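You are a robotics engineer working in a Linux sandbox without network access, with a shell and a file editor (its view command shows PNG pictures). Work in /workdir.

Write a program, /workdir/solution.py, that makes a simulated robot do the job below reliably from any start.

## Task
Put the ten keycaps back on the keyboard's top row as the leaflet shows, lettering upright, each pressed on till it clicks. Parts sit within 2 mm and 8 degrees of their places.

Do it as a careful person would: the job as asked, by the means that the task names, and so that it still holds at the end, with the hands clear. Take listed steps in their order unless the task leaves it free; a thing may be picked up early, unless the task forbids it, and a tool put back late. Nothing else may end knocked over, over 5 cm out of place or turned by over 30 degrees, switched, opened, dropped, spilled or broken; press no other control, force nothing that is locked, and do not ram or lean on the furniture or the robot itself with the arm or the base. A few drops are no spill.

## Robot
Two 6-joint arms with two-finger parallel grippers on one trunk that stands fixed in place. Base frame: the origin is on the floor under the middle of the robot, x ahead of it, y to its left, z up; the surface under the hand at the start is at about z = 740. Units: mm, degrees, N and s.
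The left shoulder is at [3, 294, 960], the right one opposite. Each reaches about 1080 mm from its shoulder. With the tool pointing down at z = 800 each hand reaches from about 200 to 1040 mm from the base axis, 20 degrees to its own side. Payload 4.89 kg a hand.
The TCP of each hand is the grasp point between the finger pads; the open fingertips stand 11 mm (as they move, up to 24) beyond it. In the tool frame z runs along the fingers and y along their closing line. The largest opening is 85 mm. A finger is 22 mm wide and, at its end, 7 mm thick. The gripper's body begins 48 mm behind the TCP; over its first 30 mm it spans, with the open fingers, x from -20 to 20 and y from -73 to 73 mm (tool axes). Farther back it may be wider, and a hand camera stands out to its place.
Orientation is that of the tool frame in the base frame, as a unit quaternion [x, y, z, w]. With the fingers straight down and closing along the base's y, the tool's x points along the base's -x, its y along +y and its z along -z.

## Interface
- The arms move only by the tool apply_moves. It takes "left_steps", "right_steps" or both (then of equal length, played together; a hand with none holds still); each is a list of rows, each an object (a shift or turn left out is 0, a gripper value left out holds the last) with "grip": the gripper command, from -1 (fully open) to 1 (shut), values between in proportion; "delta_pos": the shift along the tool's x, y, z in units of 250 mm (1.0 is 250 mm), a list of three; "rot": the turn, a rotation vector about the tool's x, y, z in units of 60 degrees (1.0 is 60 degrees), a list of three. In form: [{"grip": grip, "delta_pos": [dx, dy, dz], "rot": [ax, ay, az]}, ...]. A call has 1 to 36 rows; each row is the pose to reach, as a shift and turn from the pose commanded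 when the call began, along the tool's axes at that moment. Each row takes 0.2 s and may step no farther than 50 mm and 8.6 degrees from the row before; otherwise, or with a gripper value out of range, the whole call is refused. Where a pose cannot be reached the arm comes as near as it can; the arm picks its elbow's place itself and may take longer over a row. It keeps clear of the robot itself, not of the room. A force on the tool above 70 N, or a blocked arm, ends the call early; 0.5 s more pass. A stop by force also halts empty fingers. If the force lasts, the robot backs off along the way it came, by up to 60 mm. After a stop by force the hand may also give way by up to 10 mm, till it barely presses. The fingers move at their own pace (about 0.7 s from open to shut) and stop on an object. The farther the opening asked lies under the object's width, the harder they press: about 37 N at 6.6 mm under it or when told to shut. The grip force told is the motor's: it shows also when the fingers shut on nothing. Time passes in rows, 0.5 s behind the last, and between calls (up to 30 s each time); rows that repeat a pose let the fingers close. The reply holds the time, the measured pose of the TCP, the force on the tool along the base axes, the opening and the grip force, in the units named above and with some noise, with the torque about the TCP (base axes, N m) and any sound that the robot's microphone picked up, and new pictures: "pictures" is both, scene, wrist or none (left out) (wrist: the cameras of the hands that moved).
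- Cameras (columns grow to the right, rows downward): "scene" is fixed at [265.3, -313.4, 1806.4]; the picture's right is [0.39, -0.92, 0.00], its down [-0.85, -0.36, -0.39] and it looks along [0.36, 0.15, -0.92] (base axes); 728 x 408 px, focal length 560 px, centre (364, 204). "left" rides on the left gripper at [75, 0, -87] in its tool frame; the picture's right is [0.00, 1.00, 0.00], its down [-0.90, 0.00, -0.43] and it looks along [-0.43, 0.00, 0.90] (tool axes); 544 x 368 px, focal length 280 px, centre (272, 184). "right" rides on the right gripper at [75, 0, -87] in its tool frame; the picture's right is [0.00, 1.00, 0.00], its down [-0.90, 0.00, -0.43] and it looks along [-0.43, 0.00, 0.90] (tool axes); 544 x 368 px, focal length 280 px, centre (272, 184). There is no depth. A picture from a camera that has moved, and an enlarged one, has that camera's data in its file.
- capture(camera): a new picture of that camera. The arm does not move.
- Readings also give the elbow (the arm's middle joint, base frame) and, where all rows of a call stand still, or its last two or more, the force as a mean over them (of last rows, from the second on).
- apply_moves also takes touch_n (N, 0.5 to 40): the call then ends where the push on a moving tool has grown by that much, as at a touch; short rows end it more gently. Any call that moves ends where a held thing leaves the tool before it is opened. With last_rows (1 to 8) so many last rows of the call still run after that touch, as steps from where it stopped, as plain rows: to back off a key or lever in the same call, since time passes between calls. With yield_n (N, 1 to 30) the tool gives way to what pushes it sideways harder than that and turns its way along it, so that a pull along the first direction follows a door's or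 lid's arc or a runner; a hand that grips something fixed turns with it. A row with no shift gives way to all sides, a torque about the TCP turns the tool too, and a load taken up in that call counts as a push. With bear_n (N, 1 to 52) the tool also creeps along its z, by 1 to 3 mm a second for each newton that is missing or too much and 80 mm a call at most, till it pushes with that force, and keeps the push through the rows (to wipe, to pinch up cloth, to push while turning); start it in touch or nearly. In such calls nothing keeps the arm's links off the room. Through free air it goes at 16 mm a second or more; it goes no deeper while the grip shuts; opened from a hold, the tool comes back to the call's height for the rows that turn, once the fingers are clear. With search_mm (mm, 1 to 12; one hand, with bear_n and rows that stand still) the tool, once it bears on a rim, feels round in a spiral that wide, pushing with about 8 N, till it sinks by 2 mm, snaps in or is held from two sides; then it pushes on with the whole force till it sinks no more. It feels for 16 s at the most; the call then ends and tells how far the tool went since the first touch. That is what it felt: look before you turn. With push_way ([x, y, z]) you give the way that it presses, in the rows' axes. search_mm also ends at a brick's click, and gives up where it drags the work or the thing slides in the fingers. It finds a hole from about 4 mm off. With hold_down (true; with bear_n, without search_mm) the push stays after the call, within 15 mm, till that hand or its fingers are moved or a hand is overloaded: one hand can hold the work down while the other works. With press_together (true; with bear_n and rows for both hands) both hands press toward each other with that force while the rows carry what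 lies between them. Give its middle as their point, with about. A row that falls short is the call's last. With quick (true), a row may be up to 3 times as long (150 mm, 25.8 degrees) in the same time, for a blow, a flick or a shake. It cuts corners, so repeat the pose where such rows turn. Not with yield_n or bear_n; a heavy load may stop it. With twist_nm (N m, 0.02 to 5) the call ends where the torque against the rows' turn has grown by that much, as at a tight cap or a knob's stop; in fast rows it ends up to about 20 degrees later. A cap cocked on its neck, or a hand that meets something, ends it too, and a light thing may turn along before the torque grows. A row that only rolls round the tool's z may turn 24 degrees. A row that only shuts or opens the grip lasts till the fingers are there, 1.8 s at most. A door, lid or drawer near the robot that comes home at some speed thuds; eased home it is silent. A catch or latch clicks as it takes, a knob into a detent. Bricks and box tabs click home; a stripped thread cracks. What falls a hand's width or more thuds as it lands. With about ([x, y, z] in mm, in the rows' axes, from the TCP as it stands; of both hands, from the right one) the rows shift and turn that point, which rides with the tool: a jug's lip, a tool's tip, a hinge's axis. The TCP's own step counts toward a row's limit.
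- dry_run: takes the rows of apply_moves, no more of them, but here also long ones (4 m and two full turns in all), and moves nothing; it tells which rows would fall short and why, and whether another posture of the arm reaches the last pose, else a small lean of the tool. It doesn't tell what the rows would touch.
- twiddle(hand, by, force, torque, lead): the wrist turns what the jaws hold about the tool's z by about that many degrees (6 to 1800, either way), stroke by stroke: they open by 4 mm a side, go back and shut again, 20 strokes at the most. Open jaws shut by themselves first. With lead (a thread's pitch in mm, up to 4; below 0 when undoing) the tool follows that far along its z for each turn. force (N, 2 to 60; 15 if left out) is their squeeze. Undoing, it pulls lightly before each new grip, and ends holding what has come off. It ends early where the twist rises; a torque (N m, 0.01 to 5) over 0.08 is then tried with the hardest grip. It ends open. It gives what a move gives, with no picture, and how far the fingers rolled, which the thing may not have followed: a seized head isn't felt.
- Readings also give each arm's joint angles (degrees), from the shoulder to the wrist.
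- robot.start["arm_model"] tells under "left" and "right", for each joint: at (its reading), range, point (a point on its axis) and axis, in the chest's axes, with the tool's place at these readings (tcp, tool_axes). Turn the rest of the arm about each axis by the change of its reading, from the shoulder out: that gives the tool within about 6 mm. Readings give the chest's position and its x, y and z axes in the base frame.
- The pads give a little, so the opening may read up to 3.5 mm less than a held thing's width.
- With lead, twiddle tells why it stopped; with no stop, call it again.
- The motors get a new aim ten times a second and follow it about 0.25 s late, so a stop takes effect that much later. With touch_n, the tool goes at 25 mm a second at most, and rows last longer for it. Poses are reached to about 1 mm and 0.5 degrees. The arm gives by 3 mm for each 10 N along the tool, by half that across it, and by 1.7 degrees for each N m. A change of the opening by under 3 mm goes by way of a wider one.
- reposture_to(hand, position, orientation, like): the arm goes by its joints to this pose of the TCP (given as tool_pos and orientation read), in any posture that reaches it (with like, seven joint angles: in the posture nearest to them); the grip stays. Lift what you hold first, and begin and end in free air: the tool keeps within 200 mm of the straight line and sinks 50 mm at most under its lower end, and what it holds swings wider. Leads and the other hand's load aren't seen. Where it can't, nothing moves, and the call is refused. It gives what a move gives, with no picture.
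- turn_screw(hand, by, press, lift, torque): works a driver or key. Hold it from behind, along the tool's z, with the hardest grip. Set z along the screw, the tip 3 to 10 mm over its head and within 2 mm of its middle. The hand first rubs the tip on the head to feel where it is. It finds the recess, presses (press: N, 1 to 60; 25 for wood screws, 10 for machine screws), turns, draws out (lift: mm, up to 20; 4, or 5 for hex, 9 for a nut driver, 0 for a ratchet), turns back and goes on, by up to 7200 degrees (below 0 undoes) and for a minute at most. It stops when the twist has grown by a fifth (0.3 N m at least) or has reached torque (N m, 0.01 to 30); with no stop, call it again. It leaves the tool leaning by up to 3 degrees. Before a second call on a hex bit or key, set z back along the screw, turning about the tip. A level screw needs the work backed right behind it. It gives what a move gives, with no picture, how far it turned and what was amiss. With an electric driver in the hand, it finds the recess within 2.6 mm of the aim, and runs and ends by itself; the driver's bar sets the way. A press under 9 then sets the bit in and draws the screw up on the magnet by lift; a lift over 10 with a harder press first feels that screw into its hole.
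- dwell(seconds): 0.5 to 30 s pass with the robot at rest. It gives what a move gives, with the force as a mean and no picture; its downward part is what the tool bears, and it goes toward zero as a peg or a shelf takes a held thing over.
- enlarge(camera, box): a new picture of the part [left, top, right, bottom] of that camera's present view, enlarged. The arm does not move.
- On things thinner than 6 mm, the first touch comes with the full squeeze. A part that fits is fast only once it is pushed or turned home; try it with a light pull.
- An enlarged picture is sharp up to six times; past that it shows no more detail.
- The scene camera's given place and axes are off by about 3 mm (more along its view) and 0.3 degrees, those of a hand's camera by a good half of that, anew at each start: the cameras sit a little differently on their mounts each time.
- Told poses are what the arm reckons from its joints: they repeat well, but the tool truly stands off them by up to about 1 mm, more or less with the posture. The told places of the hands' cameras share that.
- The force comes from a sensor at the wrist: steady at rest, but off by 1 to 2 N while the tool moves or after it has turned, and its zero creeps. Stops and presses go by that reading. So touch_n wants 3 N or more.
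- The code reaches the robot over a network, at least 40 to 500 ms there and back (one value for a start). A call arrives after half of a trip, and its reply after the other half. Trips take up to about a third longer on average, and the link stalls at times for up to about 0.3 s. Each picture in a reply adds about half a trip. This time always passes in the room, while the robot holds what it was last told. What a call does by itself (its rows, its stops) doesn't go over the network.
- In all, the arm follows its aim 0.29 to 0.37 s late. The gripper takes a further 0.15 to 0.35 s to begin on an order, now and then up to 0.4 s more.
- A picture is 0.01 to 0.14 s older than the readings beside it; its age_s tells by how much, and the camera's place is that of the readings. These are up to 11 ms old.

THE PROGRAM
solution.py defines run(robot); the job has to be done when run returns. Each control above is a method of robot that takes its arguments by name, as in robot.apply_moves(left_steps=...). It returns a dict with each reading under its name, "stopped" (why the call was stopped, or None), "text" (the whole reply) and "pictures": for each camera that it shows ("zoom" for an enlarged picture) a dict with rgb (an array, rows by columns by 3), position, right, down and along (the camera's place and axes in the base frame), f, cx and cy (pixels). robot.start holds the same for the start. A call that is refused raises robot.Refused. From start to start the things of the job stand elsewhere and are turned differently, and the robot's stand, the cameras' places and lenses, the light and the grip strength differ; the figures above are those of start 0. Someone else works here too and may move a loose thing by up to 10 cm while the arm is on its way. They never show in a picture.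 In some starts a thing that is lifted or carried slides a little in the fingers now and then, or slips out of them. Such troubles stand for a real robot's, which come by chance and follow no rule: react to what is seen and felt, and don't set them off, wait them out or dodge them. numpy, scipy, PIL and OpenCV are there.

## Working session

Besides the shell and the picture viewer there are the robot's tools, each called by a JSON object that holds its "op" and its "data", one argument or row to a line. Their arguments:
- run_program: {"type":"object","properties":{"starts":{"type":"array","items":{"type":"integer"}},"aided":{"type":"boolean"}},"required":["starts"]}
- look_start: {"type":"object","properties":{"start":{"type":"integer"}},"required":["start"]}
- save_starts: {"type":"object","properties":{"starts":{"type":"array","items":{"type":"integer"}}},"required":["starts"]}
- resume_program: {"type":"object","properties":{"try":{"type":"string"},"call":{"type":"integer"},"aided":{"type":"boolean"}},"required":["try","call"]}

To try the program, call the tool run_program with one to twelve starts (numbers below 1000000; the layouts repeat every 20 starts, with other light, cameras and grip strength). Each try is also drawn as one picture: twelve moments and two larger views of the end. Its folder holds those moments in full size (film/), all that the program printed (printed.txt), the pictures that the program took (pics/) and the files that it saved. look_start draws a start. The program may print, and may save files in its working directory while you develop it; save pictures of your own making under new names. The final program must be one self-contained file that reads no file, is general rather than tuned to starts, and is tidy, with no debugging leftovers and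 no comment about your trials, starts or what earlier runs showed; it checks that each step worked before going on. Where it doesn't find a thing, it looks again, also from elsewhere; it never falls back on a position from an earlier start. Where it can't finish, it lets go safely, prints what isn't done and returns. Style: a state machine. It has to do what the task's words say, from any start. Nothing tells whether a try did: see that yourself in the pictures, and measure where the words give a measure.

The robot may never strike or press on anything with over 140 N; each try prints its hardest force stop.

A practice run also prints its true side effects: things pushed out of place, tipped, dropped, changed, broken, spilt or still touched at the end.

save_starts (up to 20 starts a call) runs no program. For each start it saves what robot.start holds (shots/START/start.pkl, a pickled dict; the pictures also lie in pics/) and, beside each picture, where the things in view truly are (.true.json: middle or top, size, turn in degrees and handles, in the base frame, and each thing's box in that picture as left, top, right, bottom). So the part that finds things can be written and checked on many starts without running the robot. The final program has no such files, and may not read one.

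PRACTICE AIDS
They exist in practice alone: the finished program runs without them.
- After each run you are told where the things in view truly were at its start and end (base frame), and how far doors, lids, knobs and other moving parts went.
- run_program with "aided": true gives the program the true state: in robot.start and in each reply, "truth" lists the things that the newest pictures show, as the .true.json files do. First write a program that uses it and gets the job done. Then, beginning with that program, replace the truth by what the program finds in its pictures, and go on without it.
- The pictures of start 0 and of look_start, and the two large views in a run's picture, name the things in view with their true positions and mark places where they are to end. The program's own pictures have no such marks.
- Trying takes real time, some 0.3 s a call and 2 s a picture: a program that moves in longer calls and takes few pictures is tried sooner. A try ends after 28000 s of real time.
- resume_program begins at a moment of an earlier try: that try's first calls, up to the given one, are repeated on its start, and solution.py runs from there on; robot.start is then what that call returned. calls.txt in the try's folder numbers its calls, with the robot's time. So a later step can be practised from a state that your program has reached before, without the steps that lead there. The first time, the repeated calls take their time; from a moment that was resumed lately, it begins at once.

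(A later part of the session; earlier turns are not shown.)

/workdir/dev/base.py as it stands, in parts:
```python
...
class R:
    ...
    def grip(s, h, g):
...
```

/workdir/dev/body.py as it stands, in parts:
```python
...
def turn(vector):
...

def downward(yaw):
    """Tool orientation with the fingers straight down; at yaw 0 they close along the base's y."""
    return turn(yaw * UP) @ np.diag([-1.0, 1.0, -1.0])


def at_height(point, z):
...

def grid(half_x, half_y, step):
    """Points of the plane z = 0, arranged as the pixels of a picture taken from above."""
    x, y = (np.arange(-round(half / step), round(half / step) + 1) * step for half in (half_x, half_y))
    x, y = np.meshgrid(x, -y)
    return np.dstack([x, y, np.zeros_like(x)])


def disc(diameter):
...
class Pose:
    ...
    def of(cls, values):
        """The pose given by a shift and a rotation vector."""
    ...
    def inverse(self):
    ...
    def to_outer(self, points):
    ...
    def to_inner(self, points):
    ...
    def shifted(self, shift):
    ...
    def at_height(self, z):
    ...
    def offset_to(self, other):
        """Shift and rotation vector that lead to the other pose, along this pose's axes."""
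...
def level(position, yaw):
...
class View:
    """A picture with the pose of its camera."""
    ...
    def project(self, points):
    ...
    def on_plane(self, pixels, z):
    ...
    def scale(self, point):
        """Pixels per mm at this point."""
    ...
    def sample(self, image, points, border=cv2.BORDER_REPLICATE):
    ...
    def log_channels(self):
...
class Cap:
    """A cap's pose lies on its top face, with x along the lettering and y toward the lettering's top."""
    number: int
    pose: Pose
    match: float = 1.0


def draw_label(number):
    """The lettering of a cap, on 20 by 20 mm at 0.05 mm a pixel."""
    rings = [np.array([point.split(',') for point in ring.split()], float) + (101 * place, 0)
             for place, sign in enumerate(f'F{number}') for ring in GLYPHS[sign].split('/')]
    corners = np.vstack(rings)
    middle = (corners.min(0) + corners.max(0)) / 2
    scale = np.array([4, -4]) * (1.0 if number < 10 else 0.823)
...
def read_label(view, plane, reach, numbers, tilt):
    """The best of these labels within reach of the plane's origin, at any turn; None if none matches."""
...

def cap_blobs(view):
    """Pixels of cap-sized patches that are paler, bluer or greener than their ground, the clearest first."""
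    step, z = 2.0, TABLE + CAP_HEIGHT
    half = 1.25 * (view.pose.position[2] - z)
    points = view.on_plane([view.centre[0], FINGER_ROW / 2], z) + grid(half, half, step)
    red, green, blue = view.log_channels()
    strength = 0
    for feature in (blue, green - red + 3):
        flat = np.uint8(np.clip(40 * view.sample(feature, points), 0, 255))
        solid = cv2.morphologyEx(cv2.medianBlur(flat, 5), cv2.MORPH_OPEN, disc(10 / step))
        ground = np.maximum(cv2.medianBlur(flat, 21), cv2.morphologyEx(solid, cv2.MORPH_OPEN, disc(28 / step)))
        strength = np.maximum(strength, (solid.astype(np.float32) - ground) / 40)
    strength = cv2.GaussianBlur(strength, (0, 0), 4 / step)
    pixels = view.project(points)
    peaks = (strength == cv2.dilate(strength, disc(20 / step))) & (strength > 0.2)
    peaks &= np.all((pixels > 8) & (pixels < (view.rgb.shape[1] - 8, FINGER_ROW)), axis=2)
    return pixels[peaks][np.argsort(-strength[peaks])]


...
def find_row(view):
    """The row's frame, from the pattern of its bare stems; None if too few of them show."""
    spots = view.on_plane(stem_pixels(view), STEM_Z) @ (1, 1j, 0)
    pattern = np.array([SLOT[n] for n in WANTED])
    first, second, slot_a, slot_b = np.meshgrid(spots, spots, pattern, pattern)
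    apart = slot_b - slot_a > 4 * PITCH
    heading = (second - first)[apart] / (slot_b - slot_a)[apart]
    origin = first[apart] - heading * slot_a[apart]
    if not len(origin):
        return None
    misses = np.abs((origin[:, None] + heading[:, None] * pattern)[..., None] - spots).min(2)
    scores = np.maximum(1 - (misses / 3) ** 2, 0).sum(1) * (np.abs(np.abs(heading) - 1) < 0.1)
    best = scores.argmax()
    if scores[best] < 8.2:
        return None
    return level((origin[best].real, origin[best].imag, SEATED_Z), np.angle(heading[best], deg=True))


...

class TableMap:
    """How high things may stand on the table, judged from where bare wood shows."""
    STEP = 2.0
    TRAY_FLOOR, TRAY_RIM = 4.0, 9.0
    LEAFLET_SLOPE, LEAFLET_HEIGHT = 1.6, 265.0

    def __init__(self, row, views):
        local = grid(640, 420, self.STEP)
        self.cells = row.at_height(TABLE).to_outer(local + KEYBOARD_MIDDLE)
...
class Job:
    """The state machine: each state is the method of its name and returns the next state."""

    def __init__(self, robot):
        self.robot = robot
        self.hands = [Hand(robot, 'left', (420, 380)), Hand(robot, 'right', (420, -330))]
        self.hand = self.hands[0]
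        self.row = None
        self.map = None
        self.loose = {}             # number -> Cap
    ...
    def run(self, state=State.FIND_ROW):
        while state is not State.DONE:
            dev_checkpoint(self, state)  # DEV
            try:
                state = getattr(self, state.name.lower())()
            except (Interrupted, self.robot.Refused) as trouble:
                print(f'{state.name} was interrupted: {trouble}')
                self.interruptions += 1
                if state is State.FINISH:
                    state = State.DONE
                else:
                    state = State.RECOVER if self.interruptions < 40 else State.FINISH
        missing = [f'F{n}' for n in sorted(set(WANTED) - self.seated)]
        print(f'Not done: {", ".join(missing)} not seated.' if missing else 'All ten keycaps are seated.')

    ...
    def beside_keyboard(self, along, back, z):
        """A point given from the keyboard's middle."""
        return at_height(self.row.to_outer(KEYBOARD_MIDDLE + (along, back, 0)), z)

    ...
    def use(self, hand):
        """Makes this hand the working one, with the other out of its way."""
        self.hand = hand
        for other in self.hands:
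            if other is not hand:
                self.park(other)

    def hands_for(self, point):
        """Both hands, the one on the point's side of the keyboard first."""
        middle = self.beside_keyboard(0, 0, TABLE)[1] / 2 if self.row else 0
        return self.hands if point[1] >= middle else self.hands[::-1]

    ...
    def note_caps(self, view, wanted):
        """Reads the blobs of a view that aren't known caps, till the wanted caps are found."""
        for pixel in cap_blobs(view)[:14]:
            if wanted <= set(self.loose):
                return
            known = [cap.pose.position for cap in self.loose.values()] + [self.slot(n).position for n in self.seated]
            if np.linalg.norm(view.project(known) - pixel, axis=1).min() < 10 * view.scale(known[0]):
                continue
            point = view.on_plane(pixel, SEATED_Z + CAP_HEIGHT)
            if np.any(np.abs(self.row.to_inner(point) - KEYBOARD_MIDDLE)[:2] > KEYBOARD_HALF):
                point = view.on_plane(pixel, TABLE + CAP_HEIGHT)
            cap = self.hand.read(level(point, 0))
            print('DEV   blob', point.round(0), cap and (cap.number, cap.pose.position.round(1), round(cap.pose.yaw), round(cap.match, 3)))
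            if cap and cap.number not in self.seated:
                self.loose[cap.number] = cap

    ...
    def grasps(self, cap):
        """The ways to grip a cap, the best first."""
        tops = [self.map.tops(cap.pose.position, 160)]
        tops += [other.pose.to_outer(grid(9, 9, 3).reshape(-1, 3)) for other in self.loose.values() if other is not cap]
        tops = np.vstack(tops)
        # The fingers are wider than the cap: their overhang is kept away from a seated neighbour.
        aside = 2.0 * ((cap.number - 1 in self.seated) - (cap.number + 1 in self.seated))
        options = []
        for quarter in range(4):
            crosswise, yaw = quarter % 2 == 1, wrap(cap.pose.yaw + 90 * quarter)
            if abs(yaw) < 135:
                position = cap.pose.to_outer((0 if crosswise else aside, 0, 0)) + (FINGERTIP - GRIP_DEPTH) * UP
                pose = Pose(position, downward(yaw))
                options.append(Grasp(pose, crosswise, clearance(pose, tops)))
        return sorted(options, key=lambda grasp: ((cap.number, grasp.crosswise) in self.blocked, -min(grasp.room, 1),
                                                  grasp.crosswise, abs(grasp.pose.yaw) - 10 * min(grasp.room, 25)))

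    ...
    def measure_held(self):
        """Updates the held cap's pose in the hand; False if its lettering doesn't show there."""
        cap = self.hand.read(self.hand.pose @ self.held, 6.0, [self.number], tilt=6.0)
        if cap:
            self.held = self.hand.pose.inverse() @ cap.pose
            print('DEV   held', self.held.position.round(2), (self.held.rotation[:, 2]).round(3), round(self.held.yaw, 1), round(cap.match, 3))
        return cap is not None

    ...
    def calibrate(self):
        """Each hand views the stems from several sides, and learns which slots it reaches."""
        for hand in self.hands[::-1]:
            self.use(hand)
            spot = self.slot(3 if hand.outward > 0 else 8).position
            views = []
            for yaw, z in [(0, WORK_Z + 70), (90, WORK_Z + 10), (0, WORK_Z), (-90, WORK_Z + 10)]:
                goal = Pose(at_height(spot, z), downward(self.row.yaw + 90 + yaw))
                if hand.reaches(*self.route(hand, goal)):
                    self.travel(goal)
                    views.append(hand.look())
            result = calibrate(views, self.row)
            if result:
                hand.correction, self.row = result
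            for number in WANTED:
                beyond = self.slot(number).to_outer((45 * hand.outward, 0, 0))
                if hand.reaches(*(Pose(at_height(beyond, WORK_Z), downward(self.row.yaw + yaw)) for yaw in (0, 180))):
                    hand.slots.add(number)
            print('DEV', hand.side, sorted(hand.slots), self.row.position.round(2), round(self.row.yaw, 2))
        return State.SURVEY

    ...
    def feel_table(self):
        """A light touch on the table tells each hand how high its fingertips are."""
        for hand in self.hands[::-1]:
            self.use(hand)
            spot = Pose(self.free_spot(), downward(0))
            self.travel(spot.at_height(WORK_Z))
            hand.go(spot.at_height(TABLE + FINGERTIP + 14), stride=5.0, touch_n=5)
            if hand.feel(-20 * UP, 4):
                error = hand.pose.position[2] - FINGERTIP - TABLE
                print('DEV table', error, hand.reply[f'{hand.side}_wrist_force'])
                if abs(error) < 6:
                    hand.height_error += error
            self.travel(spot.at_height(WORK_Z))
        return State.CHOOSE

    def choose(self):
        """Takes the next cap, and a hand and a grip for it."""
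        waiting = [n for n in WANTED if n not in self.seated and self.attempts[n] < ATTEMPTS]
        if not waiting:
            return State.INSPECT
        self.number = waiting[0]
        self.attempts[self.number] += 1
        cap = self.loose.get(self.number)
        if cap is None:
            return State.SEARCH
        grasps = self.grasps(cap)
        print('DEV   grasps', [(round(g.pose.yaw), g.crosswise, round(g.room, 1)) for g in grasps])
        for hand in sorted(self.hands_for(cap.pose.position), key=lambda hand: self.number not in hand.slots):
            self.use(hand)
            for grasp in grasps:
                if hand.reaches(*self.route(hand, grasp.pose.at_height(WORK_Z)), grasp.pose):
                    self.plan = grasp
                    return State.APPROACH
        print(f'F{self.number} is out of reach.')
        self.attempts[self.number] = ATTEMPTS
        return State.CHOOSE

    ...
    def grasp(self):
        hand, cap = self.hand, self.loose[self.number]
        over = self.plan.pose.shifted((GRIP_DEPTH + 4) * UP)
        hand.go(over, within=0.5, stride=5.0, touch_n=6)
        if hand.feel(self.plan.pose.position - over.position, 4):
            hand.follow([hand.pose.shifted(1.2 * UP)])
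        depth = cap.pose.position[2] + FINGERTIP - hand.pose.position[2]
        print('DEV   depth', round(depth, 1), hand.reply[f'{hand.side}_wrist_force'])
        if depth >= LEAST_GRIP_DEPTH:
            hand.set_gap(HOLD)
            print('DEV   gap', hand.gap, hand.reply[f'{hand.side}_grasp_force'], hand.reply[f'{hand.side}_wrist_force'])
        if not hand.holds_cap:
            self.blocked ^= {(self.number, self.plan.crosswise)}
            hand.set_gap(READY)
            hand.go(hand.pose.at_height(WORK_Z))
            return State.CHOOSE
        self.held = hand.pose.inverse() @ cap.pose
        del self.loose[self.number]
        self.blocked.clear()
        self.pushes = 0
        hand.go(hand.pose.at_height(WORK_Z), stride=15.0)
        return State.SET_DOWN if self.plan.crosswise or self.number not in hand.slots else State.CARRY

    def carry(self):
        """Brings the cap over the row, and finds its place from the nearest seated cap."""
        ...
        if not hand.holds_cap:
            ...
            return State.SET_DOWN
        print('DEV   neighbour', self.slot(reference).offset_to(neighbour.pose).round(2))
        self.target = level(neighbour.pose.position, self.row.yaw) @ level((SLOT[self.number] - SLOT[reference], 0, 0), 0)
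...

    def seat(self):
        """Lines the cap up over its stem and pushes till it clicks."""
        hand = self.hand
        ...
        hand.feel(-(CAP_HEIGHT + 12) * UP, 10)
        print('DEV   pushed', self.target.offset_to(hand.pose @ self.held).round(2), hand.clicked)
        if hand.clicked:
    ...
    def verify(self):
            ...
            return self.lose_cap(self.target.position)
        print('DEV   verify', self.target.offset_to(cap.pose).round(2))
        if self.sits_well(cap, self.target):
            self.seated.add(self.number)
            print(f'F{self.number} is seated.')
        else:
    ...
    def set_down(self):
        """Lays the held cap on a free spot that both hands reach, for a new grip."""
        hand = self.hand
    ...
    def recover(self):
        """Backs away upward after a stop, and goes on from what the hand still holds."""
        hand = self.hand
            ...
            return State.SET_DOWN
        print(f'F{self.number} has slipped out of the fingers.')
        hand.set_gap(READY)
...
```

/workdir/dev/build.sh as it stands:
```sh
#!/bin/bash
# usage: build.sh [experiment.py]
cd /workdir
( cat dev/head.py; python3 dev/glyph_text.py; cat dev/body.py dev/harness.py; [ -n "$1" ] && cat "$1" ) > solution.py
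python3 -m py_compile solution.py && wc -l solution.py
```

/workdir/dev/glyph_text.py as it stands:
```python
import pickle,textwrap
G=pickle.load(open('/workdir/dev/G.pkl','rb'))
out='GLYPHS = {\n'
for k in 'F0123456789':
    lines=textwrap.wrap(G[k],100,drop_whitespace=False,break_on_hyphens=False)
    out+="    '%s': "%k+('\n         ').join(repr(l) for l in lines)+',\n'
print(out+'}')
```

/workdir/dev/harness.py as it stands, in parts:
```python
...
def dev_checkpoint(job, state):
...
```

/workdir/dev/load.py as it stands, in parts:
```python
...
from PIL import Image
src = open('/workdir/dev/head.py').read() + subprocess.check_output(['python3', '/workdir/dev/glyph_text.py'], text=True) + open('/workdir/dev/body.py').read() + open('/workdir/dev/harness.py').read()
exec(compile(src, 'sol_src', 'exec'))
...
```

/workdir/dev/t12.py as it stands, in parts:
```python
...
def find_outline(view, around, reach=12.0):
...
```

View /workdir/v/a.png

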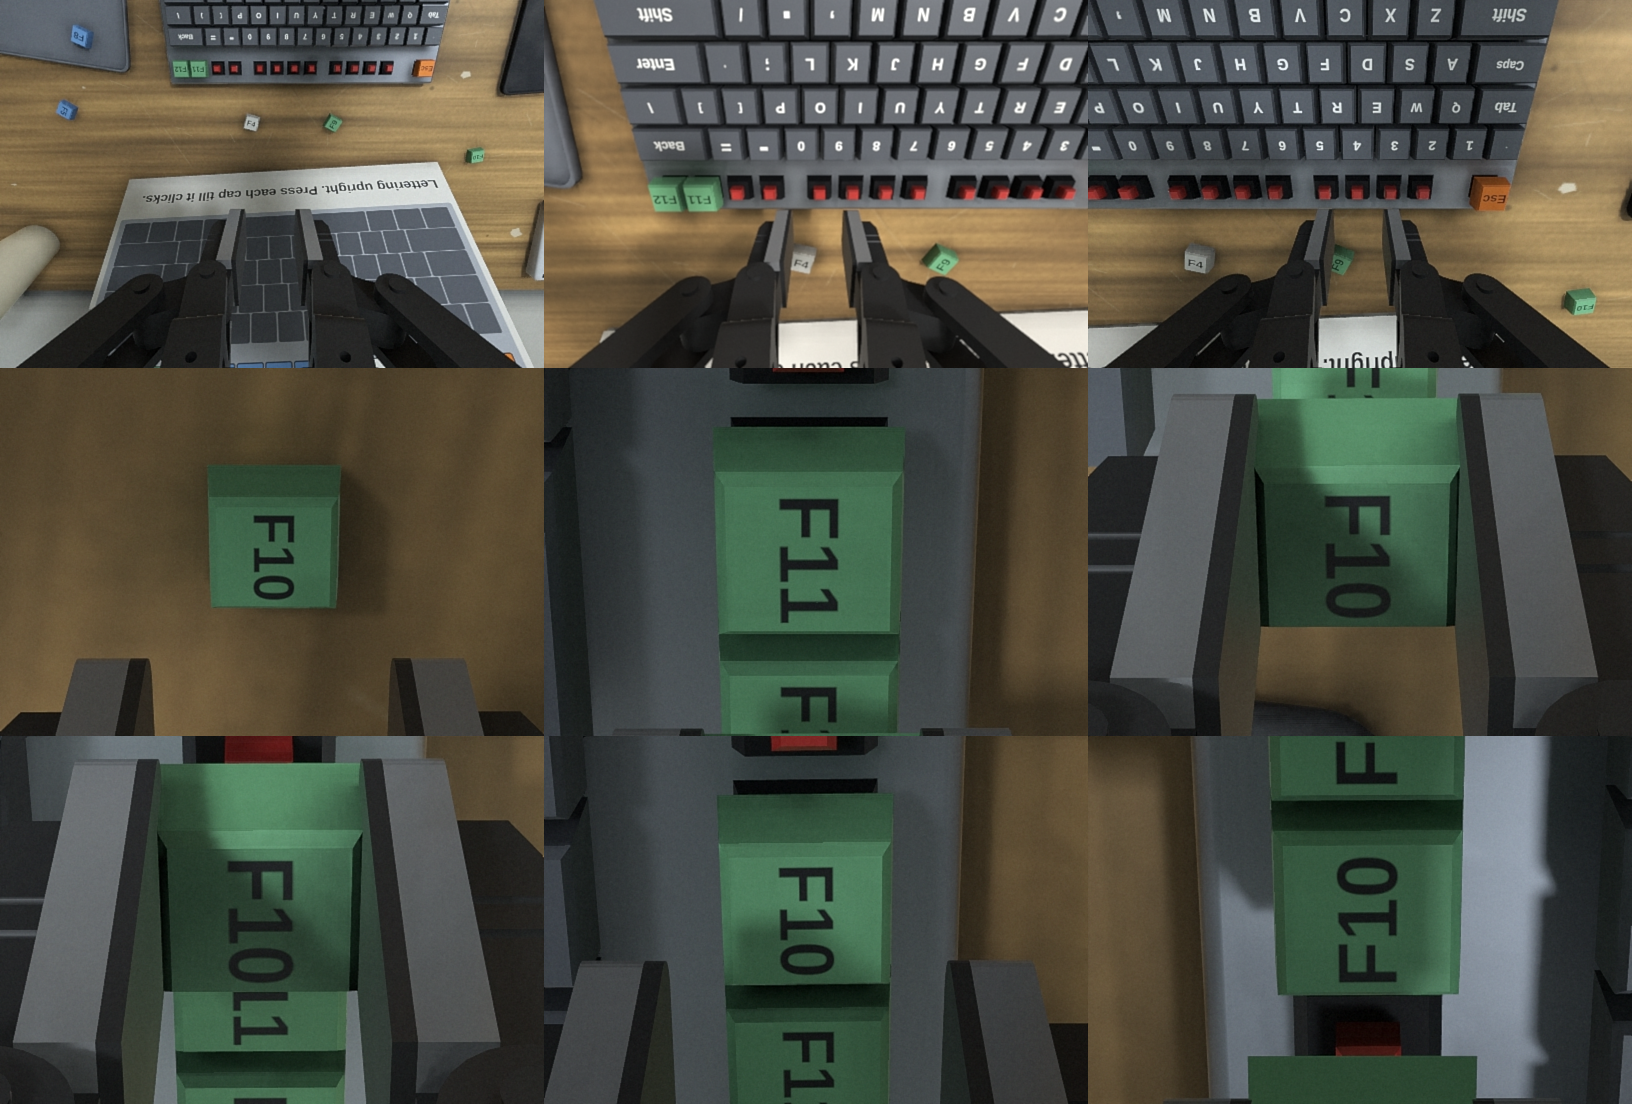

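```bash
cd /workdir && cp dev/body.py dev/body_v1.py && cp dev/head.py dev/head_v1.py && cat > dev/head.py <<'E'
"""Puts the keycaps F1 to F10 back on the top row of a keyboard.

The hand cameras find the row by its red switch stems and tell the caps apart by their lettering.
Each cap is gripped at its front and back, carried low, measured in the hand, lined up with a seated
neighbour and pressed on till it clicks. A cap that lies with its lettering hidden is found by its
outline and rolled upright. Lengths are in mm, angles in degrees, forces in N.
"""
from collections import Counter
from dataclasses import dataclass, replace
from enum import Enum, auto
from itertools import product
from typing import Optional

import cv2
import numpy as np
from scipy.ndimage import map_coordinates
from scipy.optimize import least_squares
from scipy.spatial.transform import Rotation

TABLE = 740.0
WORK_Z = TABLE + 80         # TCP height for close looks and for moving an empty hand
SURVEY_Z = TABLE + 270
UP = np.array([0.0, 0.0, 1.0])

# The row's frame lies on top of a seated F1, with x toward F12 and y toward the keyboard's back.
# The leaflet shows the caps in the order of their numbers, in groups of four.
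PITCH = 19.05
SLOT = {n: PITCH * (n - 1 + (n - 1) // 4 / 2) for n in range(1, 13)}
WANTED = range(10, 0, -1)
FIXED = (11, 12)
PLATE_Z, SWITCH_Z, STEM_Z, SEATED_Z = TABLE + 14, TABLE + 17, TABLE + 22.5, TABLE + 30
KEYBOARD_MIDDLE = np.array([95.25, -52.4, 0.0])
KEYBOARD_HALF = np.array([152.0, 70.0])
NUMBER_ROW_Y = -21.8        # where the other keys begin
CAP_WIDTH = 18.0
CAP_HEIGHT = 10.0

FINGERTIP = 24.2            # beyond the TCP, at the small openings used here
FINGER_HALF = 11.0
OPEN, READY, HOLD, SHUT = 85.0, 22.5, 10.5, 0.0
LEAST_GRIP_DEPTH = 3.0
CARRY_GAP = 10.0            # between a carried cap and what lies under it
ROLL_FROM, ROLL_TO = -32.0, 50.0
FINGER_ROW = 215            # the fingers cover a hand camera's picture below this row
GOOD_MATCH = 0.96
ATTEMPTS = 16               # for each cap, before the others get their turn
MOST_STEPS = 600

# Outlines of the lettering in steps of 0.05 mm; a slash begins another ring.
E
python3 - <<'E'
s=open('/workdir/dev/body.py').read()
def rep(a,b,cnt=1):
    global s
    assert s.count(a)==cnt,(a,s.count(a))
    s=s.replace(a,b)
rep('''def downward(yaw):
    """Tool orientation with the fingers straight down; at yaw 0 they close along the base's y."""
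    return turn(yaw * UP) @ np.diag([-1.0, 1.0, -1.0])
''','''def downward(yaw, lean=0.0):
    """Tool orientation with the fingers down: at yaw 0 they close along the base's y; lean lifts the camera."""
    return turn(yaw * UP) @ np.diag([-1.0, 1.0, -1.0]) @ turn((0, lean, 0))
''')
rep('''def grid(half_x''','''def apart(first, second):
    """The distance between points as seen from above."""
    return np.linalg.norm((np.asarray(first) - second)[..., :2], axis=-1)


def grid(half_x''')
rep('''    apart = slot_b - slot_a > 4 * PITCH
    heading = (second - first)[apart] / (slot_b - slot_a)[apart]
    origin = first[apart] - heading * slot_a[apart]
''','''    wide = slot_b - slot_a > 4 * PITCH
    heading = (second - first)[wide] / (slot_b - slot_a)[wide]
    origin = first[wide] - heading * slot_a[wide]
''')
rep('''    """A cap's pose lies on its top face, with x along the lettering and y toward the lettering's top."""
    number: int
    pose: Pose
    match: float = 1.0
''','''    """A cap's pose lies on its top face, with x along the lettering and y toward the lettering's top.

    A cap whose lettering is hidden has no number; its pose and size are those of a level box around it.
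    """
    number: Optional[int]
    pose: Pose
    match: float = 1.0
    size: tuple = (CAP_WIDTH, CAP_WIDTH, CAP_HEIGHT)

    def corners(self):
        return self.pose.to_outer(np.array(list(product((-0.5, 0.5), (-0.5, 0.5), (-1, 0)))) * self.size)
''')
rep('''def cap_blobs(view):''','''def find_outline(view, around, reach):
    """The pale, blue or green box near a point that looks most like a cap from above; None if none does."""
    step, rim = 0.4, 30
    red, green, blue = view.log_channels()
    paleness = cv2.GaussianBlur(blue + 2 * (green - red), (0, 0), 0.25 * view.scale(around))
    points = grid(reach + rim * step, reach + rim * step, step)
    fits = []
    for yaw in range(0, 180, 4):
        places = level(around, yaw).to_outer(points)
        patch = view.sample(paleness, places)
        down, right = (np.tanh(4 * (np.roll(patch, -2, axis) - np.roll(patch, 2, axis))) for axis in (0, 1))
        for width in (CAP_HEIGHT, 13.0, 15.5, CAP_WIDTH, 20.5):
            half_x, half_y = int(CAP_WIDTH / 2 / step), round(width / 2 / step)
            ends, sides = cv2.blur(right, (1, 2 * half_y - 3)), cv2.blur(down, (2 * half_x - 3, 1))
            edges = np.array([np.roll(ends, half_x, 1), -np.roll(ends, -half_x, 1),
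                              np.roll(sides, half_y, 0), -np.roll(sides, -half_y, 0)])[:, rim:-rim, rim:-rim]
            _, score, _, (column, row) = cv2.minMaxLoc((edges.mean(0) + edges.min(0)) / 2)
            fits.append(Cap(None, level(places[row + rim, column + rim], yaw), score, (CAP_WIDTH, width, CAP_WIDTH)))
    cap = max(fits, key=lambda fit: fit.match)
    inside, outside = (np.median(view.sample(paleness, cap.pose.to_outer(grid(*half, 0.5))))
                       for half in (np.array(cap.size[:2]) / 2 - 1, (22, 22)))
    cap.contrast = inside - outside  # DEV
    if getattr(find_outline, 'raw', False): return cap  # DEV
    return cap if cap.match > 0.45 and inside - outside > 0.25 else None


def cap_blobs(view):''')
a=s.index('class TableMap:')
s=s[:a]+open('/dev/stdin').read() if False else s[:a]
open('/workdir/dev/part1.py','w').write(s)
E
cat > dev/part2.py <<'E'
# ---------------------------------------------------------------- room for the hand

class TableMap:
    """How high things may stand on the table, judged from where bare wood shows."""
    STEP = 2.0
    TRAY_FLOOR, TRAY_RIM = 4.0, 9.0
    LEAFLET_SLOPE, LEAFLET_HEIGHT = 1.6, 265.0

    def __init__(self, row, views):
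        self.frame = row.at_height(TABLE) @ level(KEYBOARD_MIDDLE, 0)
        local = grid(640, 420, self.STEP)
        self.cells = self.frame.to_outer(local)
        wood = np.any([view.sample(self.wood_in(view), self.cells, cv2.BORDER_CONSTANT) for view in views], axis=0)
        covered = cv2.morphologyEx(np.uint8(~wood), cv2.MORPH_OPEN, disc(26 / self.STEP))
        self.height = np.where(cv2.erode(covered, disc(16 / self.STEP)), self.TRAY_FLOOR, self.TRAY_RIM * covered)
        self.height[np.all(np.abs(local[..., :2]) <= KEYBOARD_HALF, axis=2)] = PLATE_Z - TABLE
        # Whatever stands well behind the keyboard is taken to rise as the leaflet does.
        self.standing = (local[..., 1] > 2 * KEYBOARD_HALF[1]) & (covered > 0)
        for line in np.flatnonzero(self.standing.any(1))[::-1]:
            risen = self.height[line + 1] + self.LEAFLET_SLOPE * self.STEP
            self.height[line] = covered[line] * np.clip(risen, self.TRAY_RIM, self.LEAFLET_HEIGHT)

    @staticmethod
    def wood_in(view):
        red, _, blue = view.log_channels()
        warmth = cv2.GaussianBlur(red - blue, (0, 0), 0.8)
        usual = np.percentile(warmth[:FINGER_ROW], 85)
        return np.uint8((warmth > 0.55 * usual) & (view.rgb[..., 0] > 55))

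    def index(self, points):
        steps = np.rint(self.frame.to_inner(points) / self.STEP).astype(int)
        rows, columns = self.height.shape
        return np.clip(rows // 2 - steps[..., 1], 0, rows - 1), np.clip(columns // 2 + steps[..., 0], 0, columns - 1)

    def free_spot(self, near, caps):
        """The place on the table nearest to the given one with room for a leaning hand."""
        room = self.STEP * cv2.distanceTransform(np.uint8(self.height == 0), cv2.DIST_L2, 5)
        for cap in caps:
            room = np.minimum(room, apart(self.cells, cap.pose.position))
        cost = apart(self.cells, near) - 5 * np.minimum(room, 70)
        return self.cells[np.unravel_index(cost.argmin(), cost.shape)]


def block_heights(points, blocks):
    """The height under each point of level blocks, each given by the pose of its top and its half sizes."""
    heights = np.full(points.shape[:-1], TABLE)
    for top, half in blocks:
        inside = np.all(np.abs(top.to_inner(points)[..., :2]) <= half, axis=-1)
        heights = np.maximum(heights, inside * top.position[2])
    return heights


def hand_shape(closed, opened, margin):
    """Points that fill the hand, in its frame, while the fingers go between two openings."""
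    near, far = closed / 2, opened / 2
    boxes = [((-FINGER_HALF, near, 14), (FINGER_HALF, far + 7, FINGERTIP), margin),
             ((-FINGER_HALF, near, -5), (FINGER_HALF, far + 14, 13), margin),
             ((-20, 0, -30), (20, 45, -8), 2 * margin),
             ((-20, 0, -72), (20, 70, -33), 2 * margin),
             ((-60, 0, -130), (100, 42, -74), 2 * margin)]
    halves = [list(product(np.linspace(low[0] - grow, high[0] + grow, 9), np.linspace(low[1] - grow, high[1] + grow, 5),
                           np.linspace(low[2], high[2], 3))) for low, high, grow in boxes]
    return np.vstack([np.vstack(halves) * (1, side, 1) for side in (-1, 1)])


def rise_needed(poses, shape, heights):
    """How far each pose must rise for a shape to clear the ground; below 0 if it may still sink."""
    points = np.array([pose.to_outer(shape) for pose in poses])
    return (heights(points) - points[..., 2]).max(1)


def fingertips_at(point, rotation):
    """The tool's pose that puts the middle between the fingertips at this point."""
    return Pose(point - FINGERTIP * rotation[:, 2], rotation)


# ---------------------------------------------------------------- hands

class Interrupted(Exception):
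    """A move through free air didn't get to its end."""


class Hand:
    """One arm with its gripper and camera. All moves start from the measured pose."""

    def __init__(self, robot, side, parking):
        self.robot, self.side = robot, side
        self.outward = 1 if side == 'left' else -1
        self.parking = Pose(np.array([*parking, SURVEY_Z]), downward(0))
        self.reply = robot.start
        self.height_error = 0.0
        self.correction = np.zeros(6)
        self.lens = View(robot.start['pictures'][side], self.correction)
        self.mount = self.pose.inverse() @ self.lens.told
        self.clicked = False
        self.slots = set()

    @property
    def pose(self):
        position = np.array(self.reply[f'{self.side}_tool_pos']) - self.height_error * UP
        return Pose(position, Rotation.from_quat(self.reply[f'{self.side}_orientation']).as_matrix())

    @property
    def tip(self):
        return self.pose.to_outer(FINGERTIP * UP)

    @property
    def gap(self):
        return self.reply[f'{self.side}_finger_gap']

    @property
    def holds_cap(self):
        return self.gap > HOLD + 2.5 and self.reply[f'{self.side}_grasp_force'] > 3

    def steps_to(self, poses):
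        """The rows that lead through these poses; their turns go on smoothly past half a turn."""
        steps, last = [], np.zeros(3)
        for pose in poses:
            shift, rotation = self.pose.offset_to(pose).reshape(2, 3)
            other_way = rotation * (1 - 360 / max(np.linalg.norm(rotation), 1e-6))
            last = min(rotation, other_way, key=lambda option: np.linalg.norm(option - last))
            steps.append({'delta_pos': (shift / 250).tolist(), 'rot': (last / 60).tolist()})
        return steps

    def send(self, steps, **options):
        """Plays the steps; True if they all ran."""
        self.reply = self.robot.apply_moves(**{f'{self.side}_steps': steps}, **options)
        self.clicked |= 'snap' in str(self.reply.get('heard', ''))
        if self.reply['stopped'] or self.reply.get('heard'): print('DEV   ', self.side, self.reply['time_s'], self.pose.position.round(1), self.reply[f'{self.side}_wrist_force'], self.gap, self.reply['stopped'], self.reply.get('heard'))  # DEV
        return not self.reply['stopped']

    def path(self, waypoints, stride, swing):
        """Poses along straight lines through the waypoints; the wrist never turns past its back."""
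        poses = [self.pose]
        for goal in waypoints:
            ends = [goal]
            if abs(goal.yaw - poses[-1].yaw) > 150:
                middle = (goal.position + poses[-1].position) / 2
                ends.insert(0, Pose(middle, downward((goal.yaw + poses[-1].yaw) / 2)))
            for end in ends:
                start, offset = poses[-1], poses[-1].offset_to(end)
                count = int(np.ceil(max(np.linalg.norm(offset[:3]) / stride, np.linalg.norm(offset[3:]) / swing)))
                poses += [start @ Pose.of(offset * (index + 1) / count) for index in range(count)]
        return poses[1:] or poses

    def follow(self, waypoints, stride=40.0, **options):
        """Moves through the waypoints; True if nothing stopped the hand."""
        poses = self.path(waypoints, stride, 7.5)
        for first in range(0, len(poses), 20):
            steps = self.steps_to(poses[first:first + 20])
            if not self.send(steps + steps[-1:], **options):
                return False
        return True

    def go(self, *waypoints, within=3.0, **options):
        """Moves through free air and ends this near to the last waypoint."""
        goal = waypoints[-1]
        for _ in range(3):
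            if not self.follow(waypoints, **options):
                raise Interrupted(self.reply['stopped'])
            if self.pose.near(goal, within, within):
                return
            waypoints = [goal]
        if not self.pose.near(goal, within + 1, within + 1):
            raise Interrupted('the arm fell short')

    def rise(self):
        self.go(self.pose.at_height(max(self.pose.position[2], WORK_Z)), stride=10.0)

    def feel(self, shift, force):
        """Creeps by this shift; True if the hand met something with this force on the way."""
        return not self.follow([self.pose.shifted(shift)], 1.0, touch_n=force)

    def reaches(self, *waypoints):
        steps = self.steps_to(self.path(waypoints, 400, 80))
        return 'fall short' not in self.robot.dry_run(**{f'{self.side}_steps': steps})['text']

    def set_gap(self, gap):
        self.send([{'grip': 1 - 2 * gap / OPEN}])

    def look(self):
        return View(self.robot.capture(camera=self.side)['pictures'][self.side], self.correction)

    def zoom(self, point, radius):
        """An enlarged view of the surroundings of a point."""
        self.lens.pose = self.pose @ self.mount @ Pose.of(self.correction)
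        size = np.array(self.lens.rgb.shape[1::-1], float)
        half = size * np.clip(radius * self.lens.scale(point) / size[1], 1 / 12, 1 / 2)
        middle = np.clip(self.lens.project(point), half, size - half)
        box = np.clip(np.r_[middle - half, middle + half], 0, np.r_[size, size])
        return View(self.robot.enlarge(camera=self.side, box=box.tolist())['pictures']['zoom'], self.correction)

    def read(self, plane, reach=9.0, numbers=SLOT, tilt=1.0):
        return read_label(self.zoom(plane.position, reach + 9), plane, reach, numbers, tilt)


E
cat > dev/part3.py <<'E'
# ---------------------------------------------------------------- the job

class State(Enum):
    FIND_ROW = auto()
    CALIBRATE = auto()
    SURVEY = auto()
    FEEL_TABLE = auto()
    CHOOSE = auto()
    SEARCH = auto()
    APPROACH = auto()
    GRASP = auto()
    CARRY = auto()
    SEAT = auto()
    VERIFY = auto()
    PRESS = auto()
    SET_DOWN = auto()
    ROLL = auto()
    RECOVER = auto()
    INSPECT = auto()
    FINISH = auto()
    DONE = auto()


@dataclass
class Grasp:
    pose: Pose
    opening: float
    crosswise: bool     # by the cap's sides, which leaves the fingers no room on the keyboard
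    cost: float


class Job:
    """The state machine: each state is the method of its name and returns the next state."""

    def __init__(self, robot):
        self.robot = robot
        self.hands = [Hand(robot, 'left', (420, 380)), Hand(robot, 'right', (420, -330))]
        self.hand = self.hands[0]
        self.row = None
        self.row_in_doubt = False
        self.map = None
        self.bench = None           # the free spot where a cap was last set down
        self.loose = {}             # number -> Cap
        self.seated = set(FIXED)
        self.last_seen = {}         # number -> where to look first for a cap that has gone
        self.dismissed = []         # places of outlines that turned out to be no cap
        self.attempts = Counter()
        self.retried = False
        self.steps = 0
        self.number = None          # the cap being worked on
        self.plan = None            # its Grasp
        self.held = None            # the Cap in the tool's frame
        self.target = None          # its pose when seated
        self.misses = Counter()     # crosswise or not -> grips that have failed
        self.pushes = 0
        self.presses = 0
        self.home = False           # it has clicked, or goes down as far as a seated cap does

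    def run(self, state=State.FIND_ROW):
        while state is not State.DONE and self.steps < MOST_STEPS + 20:
            dev_checkpoint(self, state)  # DEV
            self.steps += 1
            try:
                state = getattr(self, state.name.lower())()
            except (Interrupted, self.robot.Refused) as trouble:
                print(f'{state.name} was interrupted: {trouble}')
                state = State.RECOVER
        if self.held:
            self.hand.set_gap(READY)
        missing = [f'F{n}' for n in sorted(set(WANTED) - self.seated)]
        print(f'Not done: {", ".join(missing)} not seated.' if missing else 'All ten keycaps are seated.')

    # ------------------------------------------------------------ places and heights

    def slot(self, number):
        return self.row @ level((SLOT[number], 0, 0), 0)

    def beside_keyboard(self, along, back, z):
        """A point given from the keyboard's middle."""
        return at_height(self.row.to_outer(KEYBOARD_MIDDLE + (along, back, 0)), z)

    def over_keyboard(self, point):
        return np.all(np.abs(self.row.to_inner(point) - KEYBOARD_MIDDLE)[:2] <= KEYBOARD_HALF)

    def in_place(self, cap, slot):
        """Whether a cap stands on the stem of this slot, pressed home or not."""
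        offset = slot.offset_to(cap.pose)
        return np.hypot(*offset[:2]) < 2.5 and offset[2] < 6 and np.linalg.norm(offset[3:]) < 8

    def other_caps(self):
        return [cap for number, cap in self.loose.items() if number != self.number]

    def keyboard_heights(self, points):
        front = KEYBOARD_MIDDLE[1] - KEYBOARD_HALF[1]
        blocks = [(*KEYBOARD_MIDDLE[:2], PLATE_Z, KEYBOARD_HALF),
                  (KEYBOARD_MIDDLE[0], (NUMBER_ROW_Y + front) / 2, SEATED_Z, (KEYBOARD_HALF[0], (NUMBER_ROW_Y - front) / 2))]
        blocks += [(x, 0, SEATED_Z, CAP_WIDTH / 2) for x in [-2 * PITCH] + [SLOT[n] for n in self.seated]]
        blocks += [(SLOT[n], 0, z, half) for n in set(SLOT) - self.seated for z, half in ((SWITCH_Z, 7), (STEM_Z, 4))]
        return block_heights(points, [(self.row @ level((x, y, z - SEATED_Z), 0), half) for x, y, z, half in blocks])

    def ground_heights(self, points):
        return np.maximum(self.keyboard_heights(points), TABLE + self.map.height[self.map.index(points)])

    def obstacle_heights(self, points):
        tops = [(level(cap.pose.position, cap.pose.yaw), CAP_WIDTH / 2) for cap in self.other_caps()]
        return np.maximum(self.ground_heights(points), block_heights(points, tops))

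    def free_spot(self):
        return self.map.free_spot(self.beside_keyboard(0, -150, TABLE), self.other_caps())

    # ------------------------------------------------------------ moving

    def route(self, hand, goal):
        """Waypoints to a goal: up first, and sideways travel or turning only well in front of the leaflet."""
        start = hand.pose.at_height(max(hand.pose.position[2], WORK_Z))
        if self.row is None or start.near(goal, 15, 15):
            return start, goal
        ends = [pose.shifted(-self.row.rotation[:, 1] * max(self.row.to_inner(pose.position)[1] + 40, 0))
                for pose in (start, goal)]
        return (start, *ends, goal)

    def travel(self, goal):
        self.hand.go(*self.route(self.hand, goal))

    def skim(self, goal):
        """Carries the held cap to above a goal, so low that it would come to no harm if it fell."""
        hand = self.hand
        z = hand.pose.position[2]
        waypoints = [pose.at_height(z) for pose in self.route(hand, goal.at_height(WORK_Z))]
        poses = [hand.pose] + hand.path(waypoints, 15, 7)
        shape = hand_shape(0, CAP_WIDTH, 12) + max(self.held.corners()[:, 2].max() - FINGERTIP, 0) * UP
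        rises = rise_needed(poses, shape, lambda points: np.maximum(self.obstacle_heights(points), TABLE + 9))
        index = np.arange(len(poses))
        rises = (rises - 8 * np.abs(index - index[:, None])).max(1) + CARRY_GAP
        poses = [pose.shifted(rise * UP) for pose, rise in zip(poses, rises)]
        print('DEV   skim', (z + rises - FINGERTIP - TABLE).round().astype(int).tolist())
        hand.go(poses[0], stride=10.0)
        hand.go(*poses[1:], stride=20.0)

    def park(self, hand):
        if not hand.pose.near(hand.parking, 10, 10):
            hand.go(*self.route(hand, hand.parking))

    def use(self, hand):
        """Makes this hand the working one, with the other out of its way."""
        for other in self.hands:
            if other is not hand:
                self.park(other)
        self.hand = hand

    def hands_for(self, point):
        """Both hands, the one on the point's side of the keyboard first."""
        middle = self.beside_keyboard(0, 0, TABLE)[1] / 2 if self.row else 0
        return self.hands if point[1] >= middle else self.hands[::-1]

    def go_over(self, point):
        """Brings a hand to this point, with its camera toward the robot; False if none gets there."""
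        goal = Pose(np.asarray(point, float), downward(0))
        for hand in self.hands_for(point):
            self.use(hand)
            if hand.reaches(*self.route(hand, goal)):
                self.travel(goal)
                return True
        return False

    def let_go(self):
        self.hand.set_gap(max(READY, self.hand.gap + 5))
        self.held = None
        self.hand.rise()

    # ------------------------------------------------------------ looking

    def blobs(self):
        """Where the working hand's camera sees something that may be a cap."""
        view = self.hand.look()
        pairs = [(view.on_plane(pixel, SEATED_Z + 5), view.on_plane(pixel, TABLE + CAP_HEIGHT))
                 for pixel in cap_blobs(view)[:24]]
        return [high if self.over_keyboard(high) else low for high, low in pairs]

    def is_known(self, point):
        known = [cap.pose.position for cap in self.other_caps()] + [self.slot(n).position for n in self.seated]
        return apart(known, point).min() < 7

    def identify(self, plane, reach, numbers):
        """The cap near a plane's origin: by one of these labels, else by its outline; None if there is none."""
        view = self.hand.zoom(plane.position, reach + 14)
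        cap = read_label(view, plane, reach, numbers, 12.0 if self.over_keyboard(plane.position) else 3.0)
        if cap:
            return cap
        cap = find_outline(view, plane.position, min(reach, 12.0))
        if cap is None or self.is_known(cap.pose.position) or self.map.standing[self.map.index(cap.pose.position)]:
            return None
        ground = np.median(self.ground_heights(cap.pose.to_outer(grid(6, 4, 2))))
        middle = view.on_plane(view.project(cap.pose.position), ground + 7)
        return replace(cap, pose=level(at_height(middle, ground + cap.size[2]), cap.pose.yaw))

    def measure_held(self):
        """Updates the held cap's pose in the hand; False if its lettering doesn't show there."""
        cap = self.hand.read(self.hand.pose @ self.held.pose, 6.0, [self.number], tilt=6.0)
        if cap:
            self.held = replace(cap, pose=self.hand.pose.inverse() @ cap.pose)
            print('DEV   held', self.held.pose.position.round(2), (self.held.pose.rotation[:, 2]).round(3), round(self.held.pose.yaw, 1), round(cap.match, 3))
        return cap is not None

    def lose_cap(self, place):
        self.loose.pop(self.number, None)
        self.last_seen[self.number] = place
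        self.misses.clear()
        return State.CHOOSE

    # ------------------------------------------------------------ planning a grip

    def on_bench(self, cap):
        """Whether a cap with hidden lettering lies where the left hand has room to roll it."""
        return cap.number is None and self.bench is not None and apart(cap.pose.position, self.bench) < 30

    def grasps(self, cap):
        """The ways to grip a cap, the best first."""
        corners = cap.corners()
        deepest = corners.mean(0) - (cap.size[2] / 2 - 2) * UP
        # The fingers are wider than the cap: their overhang is kept away from a seated neighbour.
        aside = 4.0 * ((self.number - 1 in self.seated) - (self.number + 1 in self.seated))
        stances = [(0, shift) for shift in (-8, -4, 0, 4, 8)]
        if self.over_keyboard(deepest):
            stances += [(-30, shift) for shift in (-14, -12, -10, -8, -6)]
        if self.on_bench(cap):
            stances = [(ROLL_FROM, 0)]
        options = []
        for quarter in range(4):
            facing, crosswise = cap.pose @ level((0, 0, 0), 90 * quarter), quarter % 2 == 1
            wanted_yaw, leeway = (90, 90) if self.on_bench(cap) else (0, 135)
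            if abs(facing.yaw - wanted_yaw) >= leeway or cap.size[not crosswise] != CAP_WIDTH:
                continue
            width = np.ptp(corners @ downward(facing.yaw)[:, 1])
            opening = width + (4.5 if cap.number else 8)
            rotations = [downward(facing.yaw, lean) for lean, _ in stances]
            poses = [fingertips_at(deepest + shift * rotation[:, 0], rotation)
                     for (_, shift), rotation in zip(stances, rotations)]
            # The hand must stay clear of the keys; it finds the lower things by feel.
            sure, tight, wide = (np.maximum(rise_needed(poses, hand_shape(width, opening, margin), heights) + 1, 0)
                                 for margin, heights in [(1, self.keyboard_heights), (1, self.obstacle_heights),
                                                         (7, self.obstacle_heights)])
            wanted_shift = aside * (quarter - 1) if cap.number and not crosswise else 0
            for index, (lean, shift) in enumerate(stances):
                cost = (tight[index] + 0.1 * wide[index] + 4 * self.misses[crosswise]
                        + 20 * abs(facing.rotation[2, 1]) + abs(facing.yaw - wanted_yaw) / 300
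                        + (3 if lean else 0.2 * abs(shift - wanted_shift)) + (2.5 if cap.number and crosswise else 0))
                options.append(Grasp(poses[index].shifted(sure[index] * UP), opening, crosswise, cost))
        return sorted(options, key=lambda grasp: grasp.cost)

    def plan_grasp(self, cap):
        """Takes the best grip that the working hand reaches; False if there is no good one."""
        grasps = self.grasps(cap)
        print('DEV   grasps', [(round(g.pose.yaw), round(180 - g.pose.tilt), round(g.cost, 1)) for g in grasps[:12:2]])
        refused = []
        for grasp in grasps:
            if any(grasp.pose.near(pose, 20, 5) for pose in refused):
                continue
            if self.hand.reaches(*self.route(self.hand, grasp.pose.at_height(WORK_Z)), grasp.pose):
                self.plan = grasp
                return True
            refused.append(grasp.pose)
        return False

    # ------------------------------------------------------------ states

    def find_row(self):
        """Finds the row by its bare stems or, where few of them are left, by the caps that stayed on."""
        for hand in self.hands:
            hand.set_gap(READY)
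        for x, y in [(690, 0), (600, 0), (690, -200), (690, 200), (760, 0), (500, 0), (560, -250), (560, 250)]:
            if not self.go_over((x, y, SURVEY_Z)):
                continue
            view = self.hand.look()
            row = find_row(view)
            if row is None and self.row_in_doubt:
                planes = [level(view.on_plane(pixel, SEATED_Z), 0) for pixel in cap_blobs(view)[:14]]
                cap = next(filter(None, (self.hand.read(plane, 25.0, FIXED) for plane in planes)), None)
                row = cap and level(at_height(cap.pose.position, SEATED_Z), cap.pose.yaw) @ level((-SLOT[cap.number], 0, 0), 0)
            if row:
                self.row, self.row_in_doubt = row, False
                return State.CALIBRATE
        print('The top row of the keyboard was not found.')
        return State.FINISH

    def calibrate(self):
        """Each hand views the stems from several sides, and learns which slots it reaches."""
        for hand in self.hands[::-1]:
            self.use(hand)
            spot = self.slot(3 if hand.outward > 0 else 8).position
            views = []
            for yaw, z in [(0, WORK_Z + 70), (90, WORK_Z + 10), (0, WORK_Z), (-90, WORK_Z + 10)]:
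                goal = Pose(at_height(spot, z), downward(self.row.yaw + 90 + yaw))
                if hand.reaches(*self.route(hand, goal)):
                    self.travel(goal)
                    views.append(hand.look())
            result = calibrate(views, self.row)
            if result:
                hand.correction, self.row = result
            hand.slots.clear()
            for number in WANTED:
                beyond = self.slot(number).to_outer((45 * hand.outward, 0, 0))
                if hand.reaches(*(Pose(at_height(beyond, WORK_Z), downward(self.row.yaw + yaw)) for yaw in (0, 180))):
                    hand.slots.add(number)
            print('DEV', hand.side, sorted(hand.slots), self.row.position.round(2), round(self.row.yaw, 2))
        return State.SURVEY

    def survey(self):
        """Maps the table and reads the caps on it."""
        views, self.number = [], None
        for along, back in [(0, 110), (-270, 110), (-270, -40), (-270, -200), (270, -200), (270, -40), (270, 110)]:
            if not self.go_over(self.beside_keyboard(along, back, SURVEY_Z)):
                continue
            views.append(self.hand.look())
            for point in self.blobs(views[-1]):
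                if set(WANTED) - self.seated - set(self.loose) and not (self.is_known(point) or self.over_keyboard(point)):
                    cap = self.hand.read(level(point, 0))
                    print('DEV   blob', point.round(0), cap and (cap.number, cap.pose.position.round(1), round(cap.pose.yaw), round(cap.match, 3)))
                    if cap and cap.number not in self.seated:
                        self.loose[cap.number] = cap
        if not views:
            raise Interrupted('no hand gets over the table')
        self.map = TableMap(self.row, views)
        cv2.imwrite('map.png', np.uint8(np.clip(np.sqrt(self.map.height) * 20, 0, 255)))  # DEV
        return State.FEEL_TABLE

    def feel_table(self):
        """A light touch on the table tells each hand how high its fingertips are."""
        spot = Pose(self.free_spot(), downward(0))
        for hand in self.hands[::-1]:
            self.use(hand)
            self.travel(spot.at_height(WORK_Z))
            hand.go(spot.at_height(TABLE + FINGERTIP + 14), stride=5.0, touch_n=5)
            if hand.feel(-20 * UP, 4) and abs(hand.tip[2] - TABLE) < 6:
                print('DEV table', hand.tip[2] - TABLE)
                hand.height_error += hand.tip[2] - TABLE
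            hand.rise()
        return State.CHOOSE

    def choose(self):
        """Takes the next cap, and a hand that can grip it."""
        if self.steps > MOST_STEPS:
            return State.FINISH
        waiting = [n for n in WANTED if n not in self.seated and self.attempts[n] < ATTEMPTS]
        if not waiting or self.row_in_doubt:
            return State.INSPECT
        if self.number != waiting[0]:
            self.number, self.presses = waiting[0], 0
            self.misses.clear()
        self.attempts[self.number] += 1
        cap = self.loose.get(self.number)
        if cap is None:
            return State.SEARCH
        hands = self.hands_for(cap.pose.position)
        if self.on_bench(cap):
            hands = self.hands[:1]
        elif self.row.to_inner(cap.pose.position)[1] < 60:     # farther back, no arm reaches across the leaflet
            hands = sorted(hands, key=lambda hand: self.number not in hand.slots)
        for hand in hands:
            self.use(hand)
            if self.plan_grasp(cap):
                return State.APPROACH
        print(f'F{self.number} is out of reach.')
        return self.lose_cap(cap.pose.position) if cap.number else self.dismiss(cap)

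    def dismiss(self, cap):
        self.dismissed.append(cap.pose.position)
        return self.lose_cap(self.last_seen.get(self.number, cap.pose.position))

    def search(self):
        """Looks for the cap's lettering or its outline: near where it was, then all over the table."""
        place = self.last_seen.get(self.number, self.beside_keyboard(0, 0, TABLE))
        along, back, _ = self.row.to_inner(place) - KEYBOARD_MIDDLE
        spots = [(np.clip(along, -330, 330), np.clip(back + 40, -240, 110))]
        spots += sorted(product((-330, -110, 110, 330), (110, -20, -150, -240)),
                        key=lambda spot: apart(spot, (along, back + 40)))
        for spot in spots:
            if not self.go_over(self.beside_keyboard(*spot, SURVEY_Z - 30)):
                continue
            points = sorted(self.blobs(self.hand.look()), key=lambda point: apart(point, place))[:12]
            if spot is spots[0]:
                points.insert(0, at_height(place, self.ground_heights(place) + CAP_HEIGHT))
            outlines = []
            for point in points:
                cap = self.identify(level(point, 0), 20.0, [self.number])
                print('DEV   blob', point.round(0), cap and (cap.number, cap.pose.position.round(1), round(cap.pose.yaw), round(cap.match, 3), cap.size[1]))
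                if cap and cap.number:
                    self.loose[self.number] = cap
                    return State.CHOOSE
                if cap and all(apart(cap.pose.position, other) > 10 for other in self.dismissed):
                    outlines.append(cap)
            if outlines:
                self.loose[self.number] = max(outlines, key=lambda cap: cap.match - apart(cap.pose.position, place) / 500)
                return State.CHOOSE
        print(f'F{self.number} was not found.')
        self.attempts[self.number] = ATTEMPTS
        return State.CHOOSE

    def approach(self):
        """Looks closely at the cap: whether it is still there, is the right one, and how it lies."""
        hand, expected = self.hand, self.loose[self.number]
        place = expected.pose.position
        if expected.number:
            self.travel(Pose(at_height(self.plan.pose.position, max(place[2] + 70, WORK_Z)), downward(self.plan.pose.yaw)))
            plane = expected.pose
        else:       # an outline is true only from straight above
            rotation = downward(-90 * self.hands_for(place)[0].outward)
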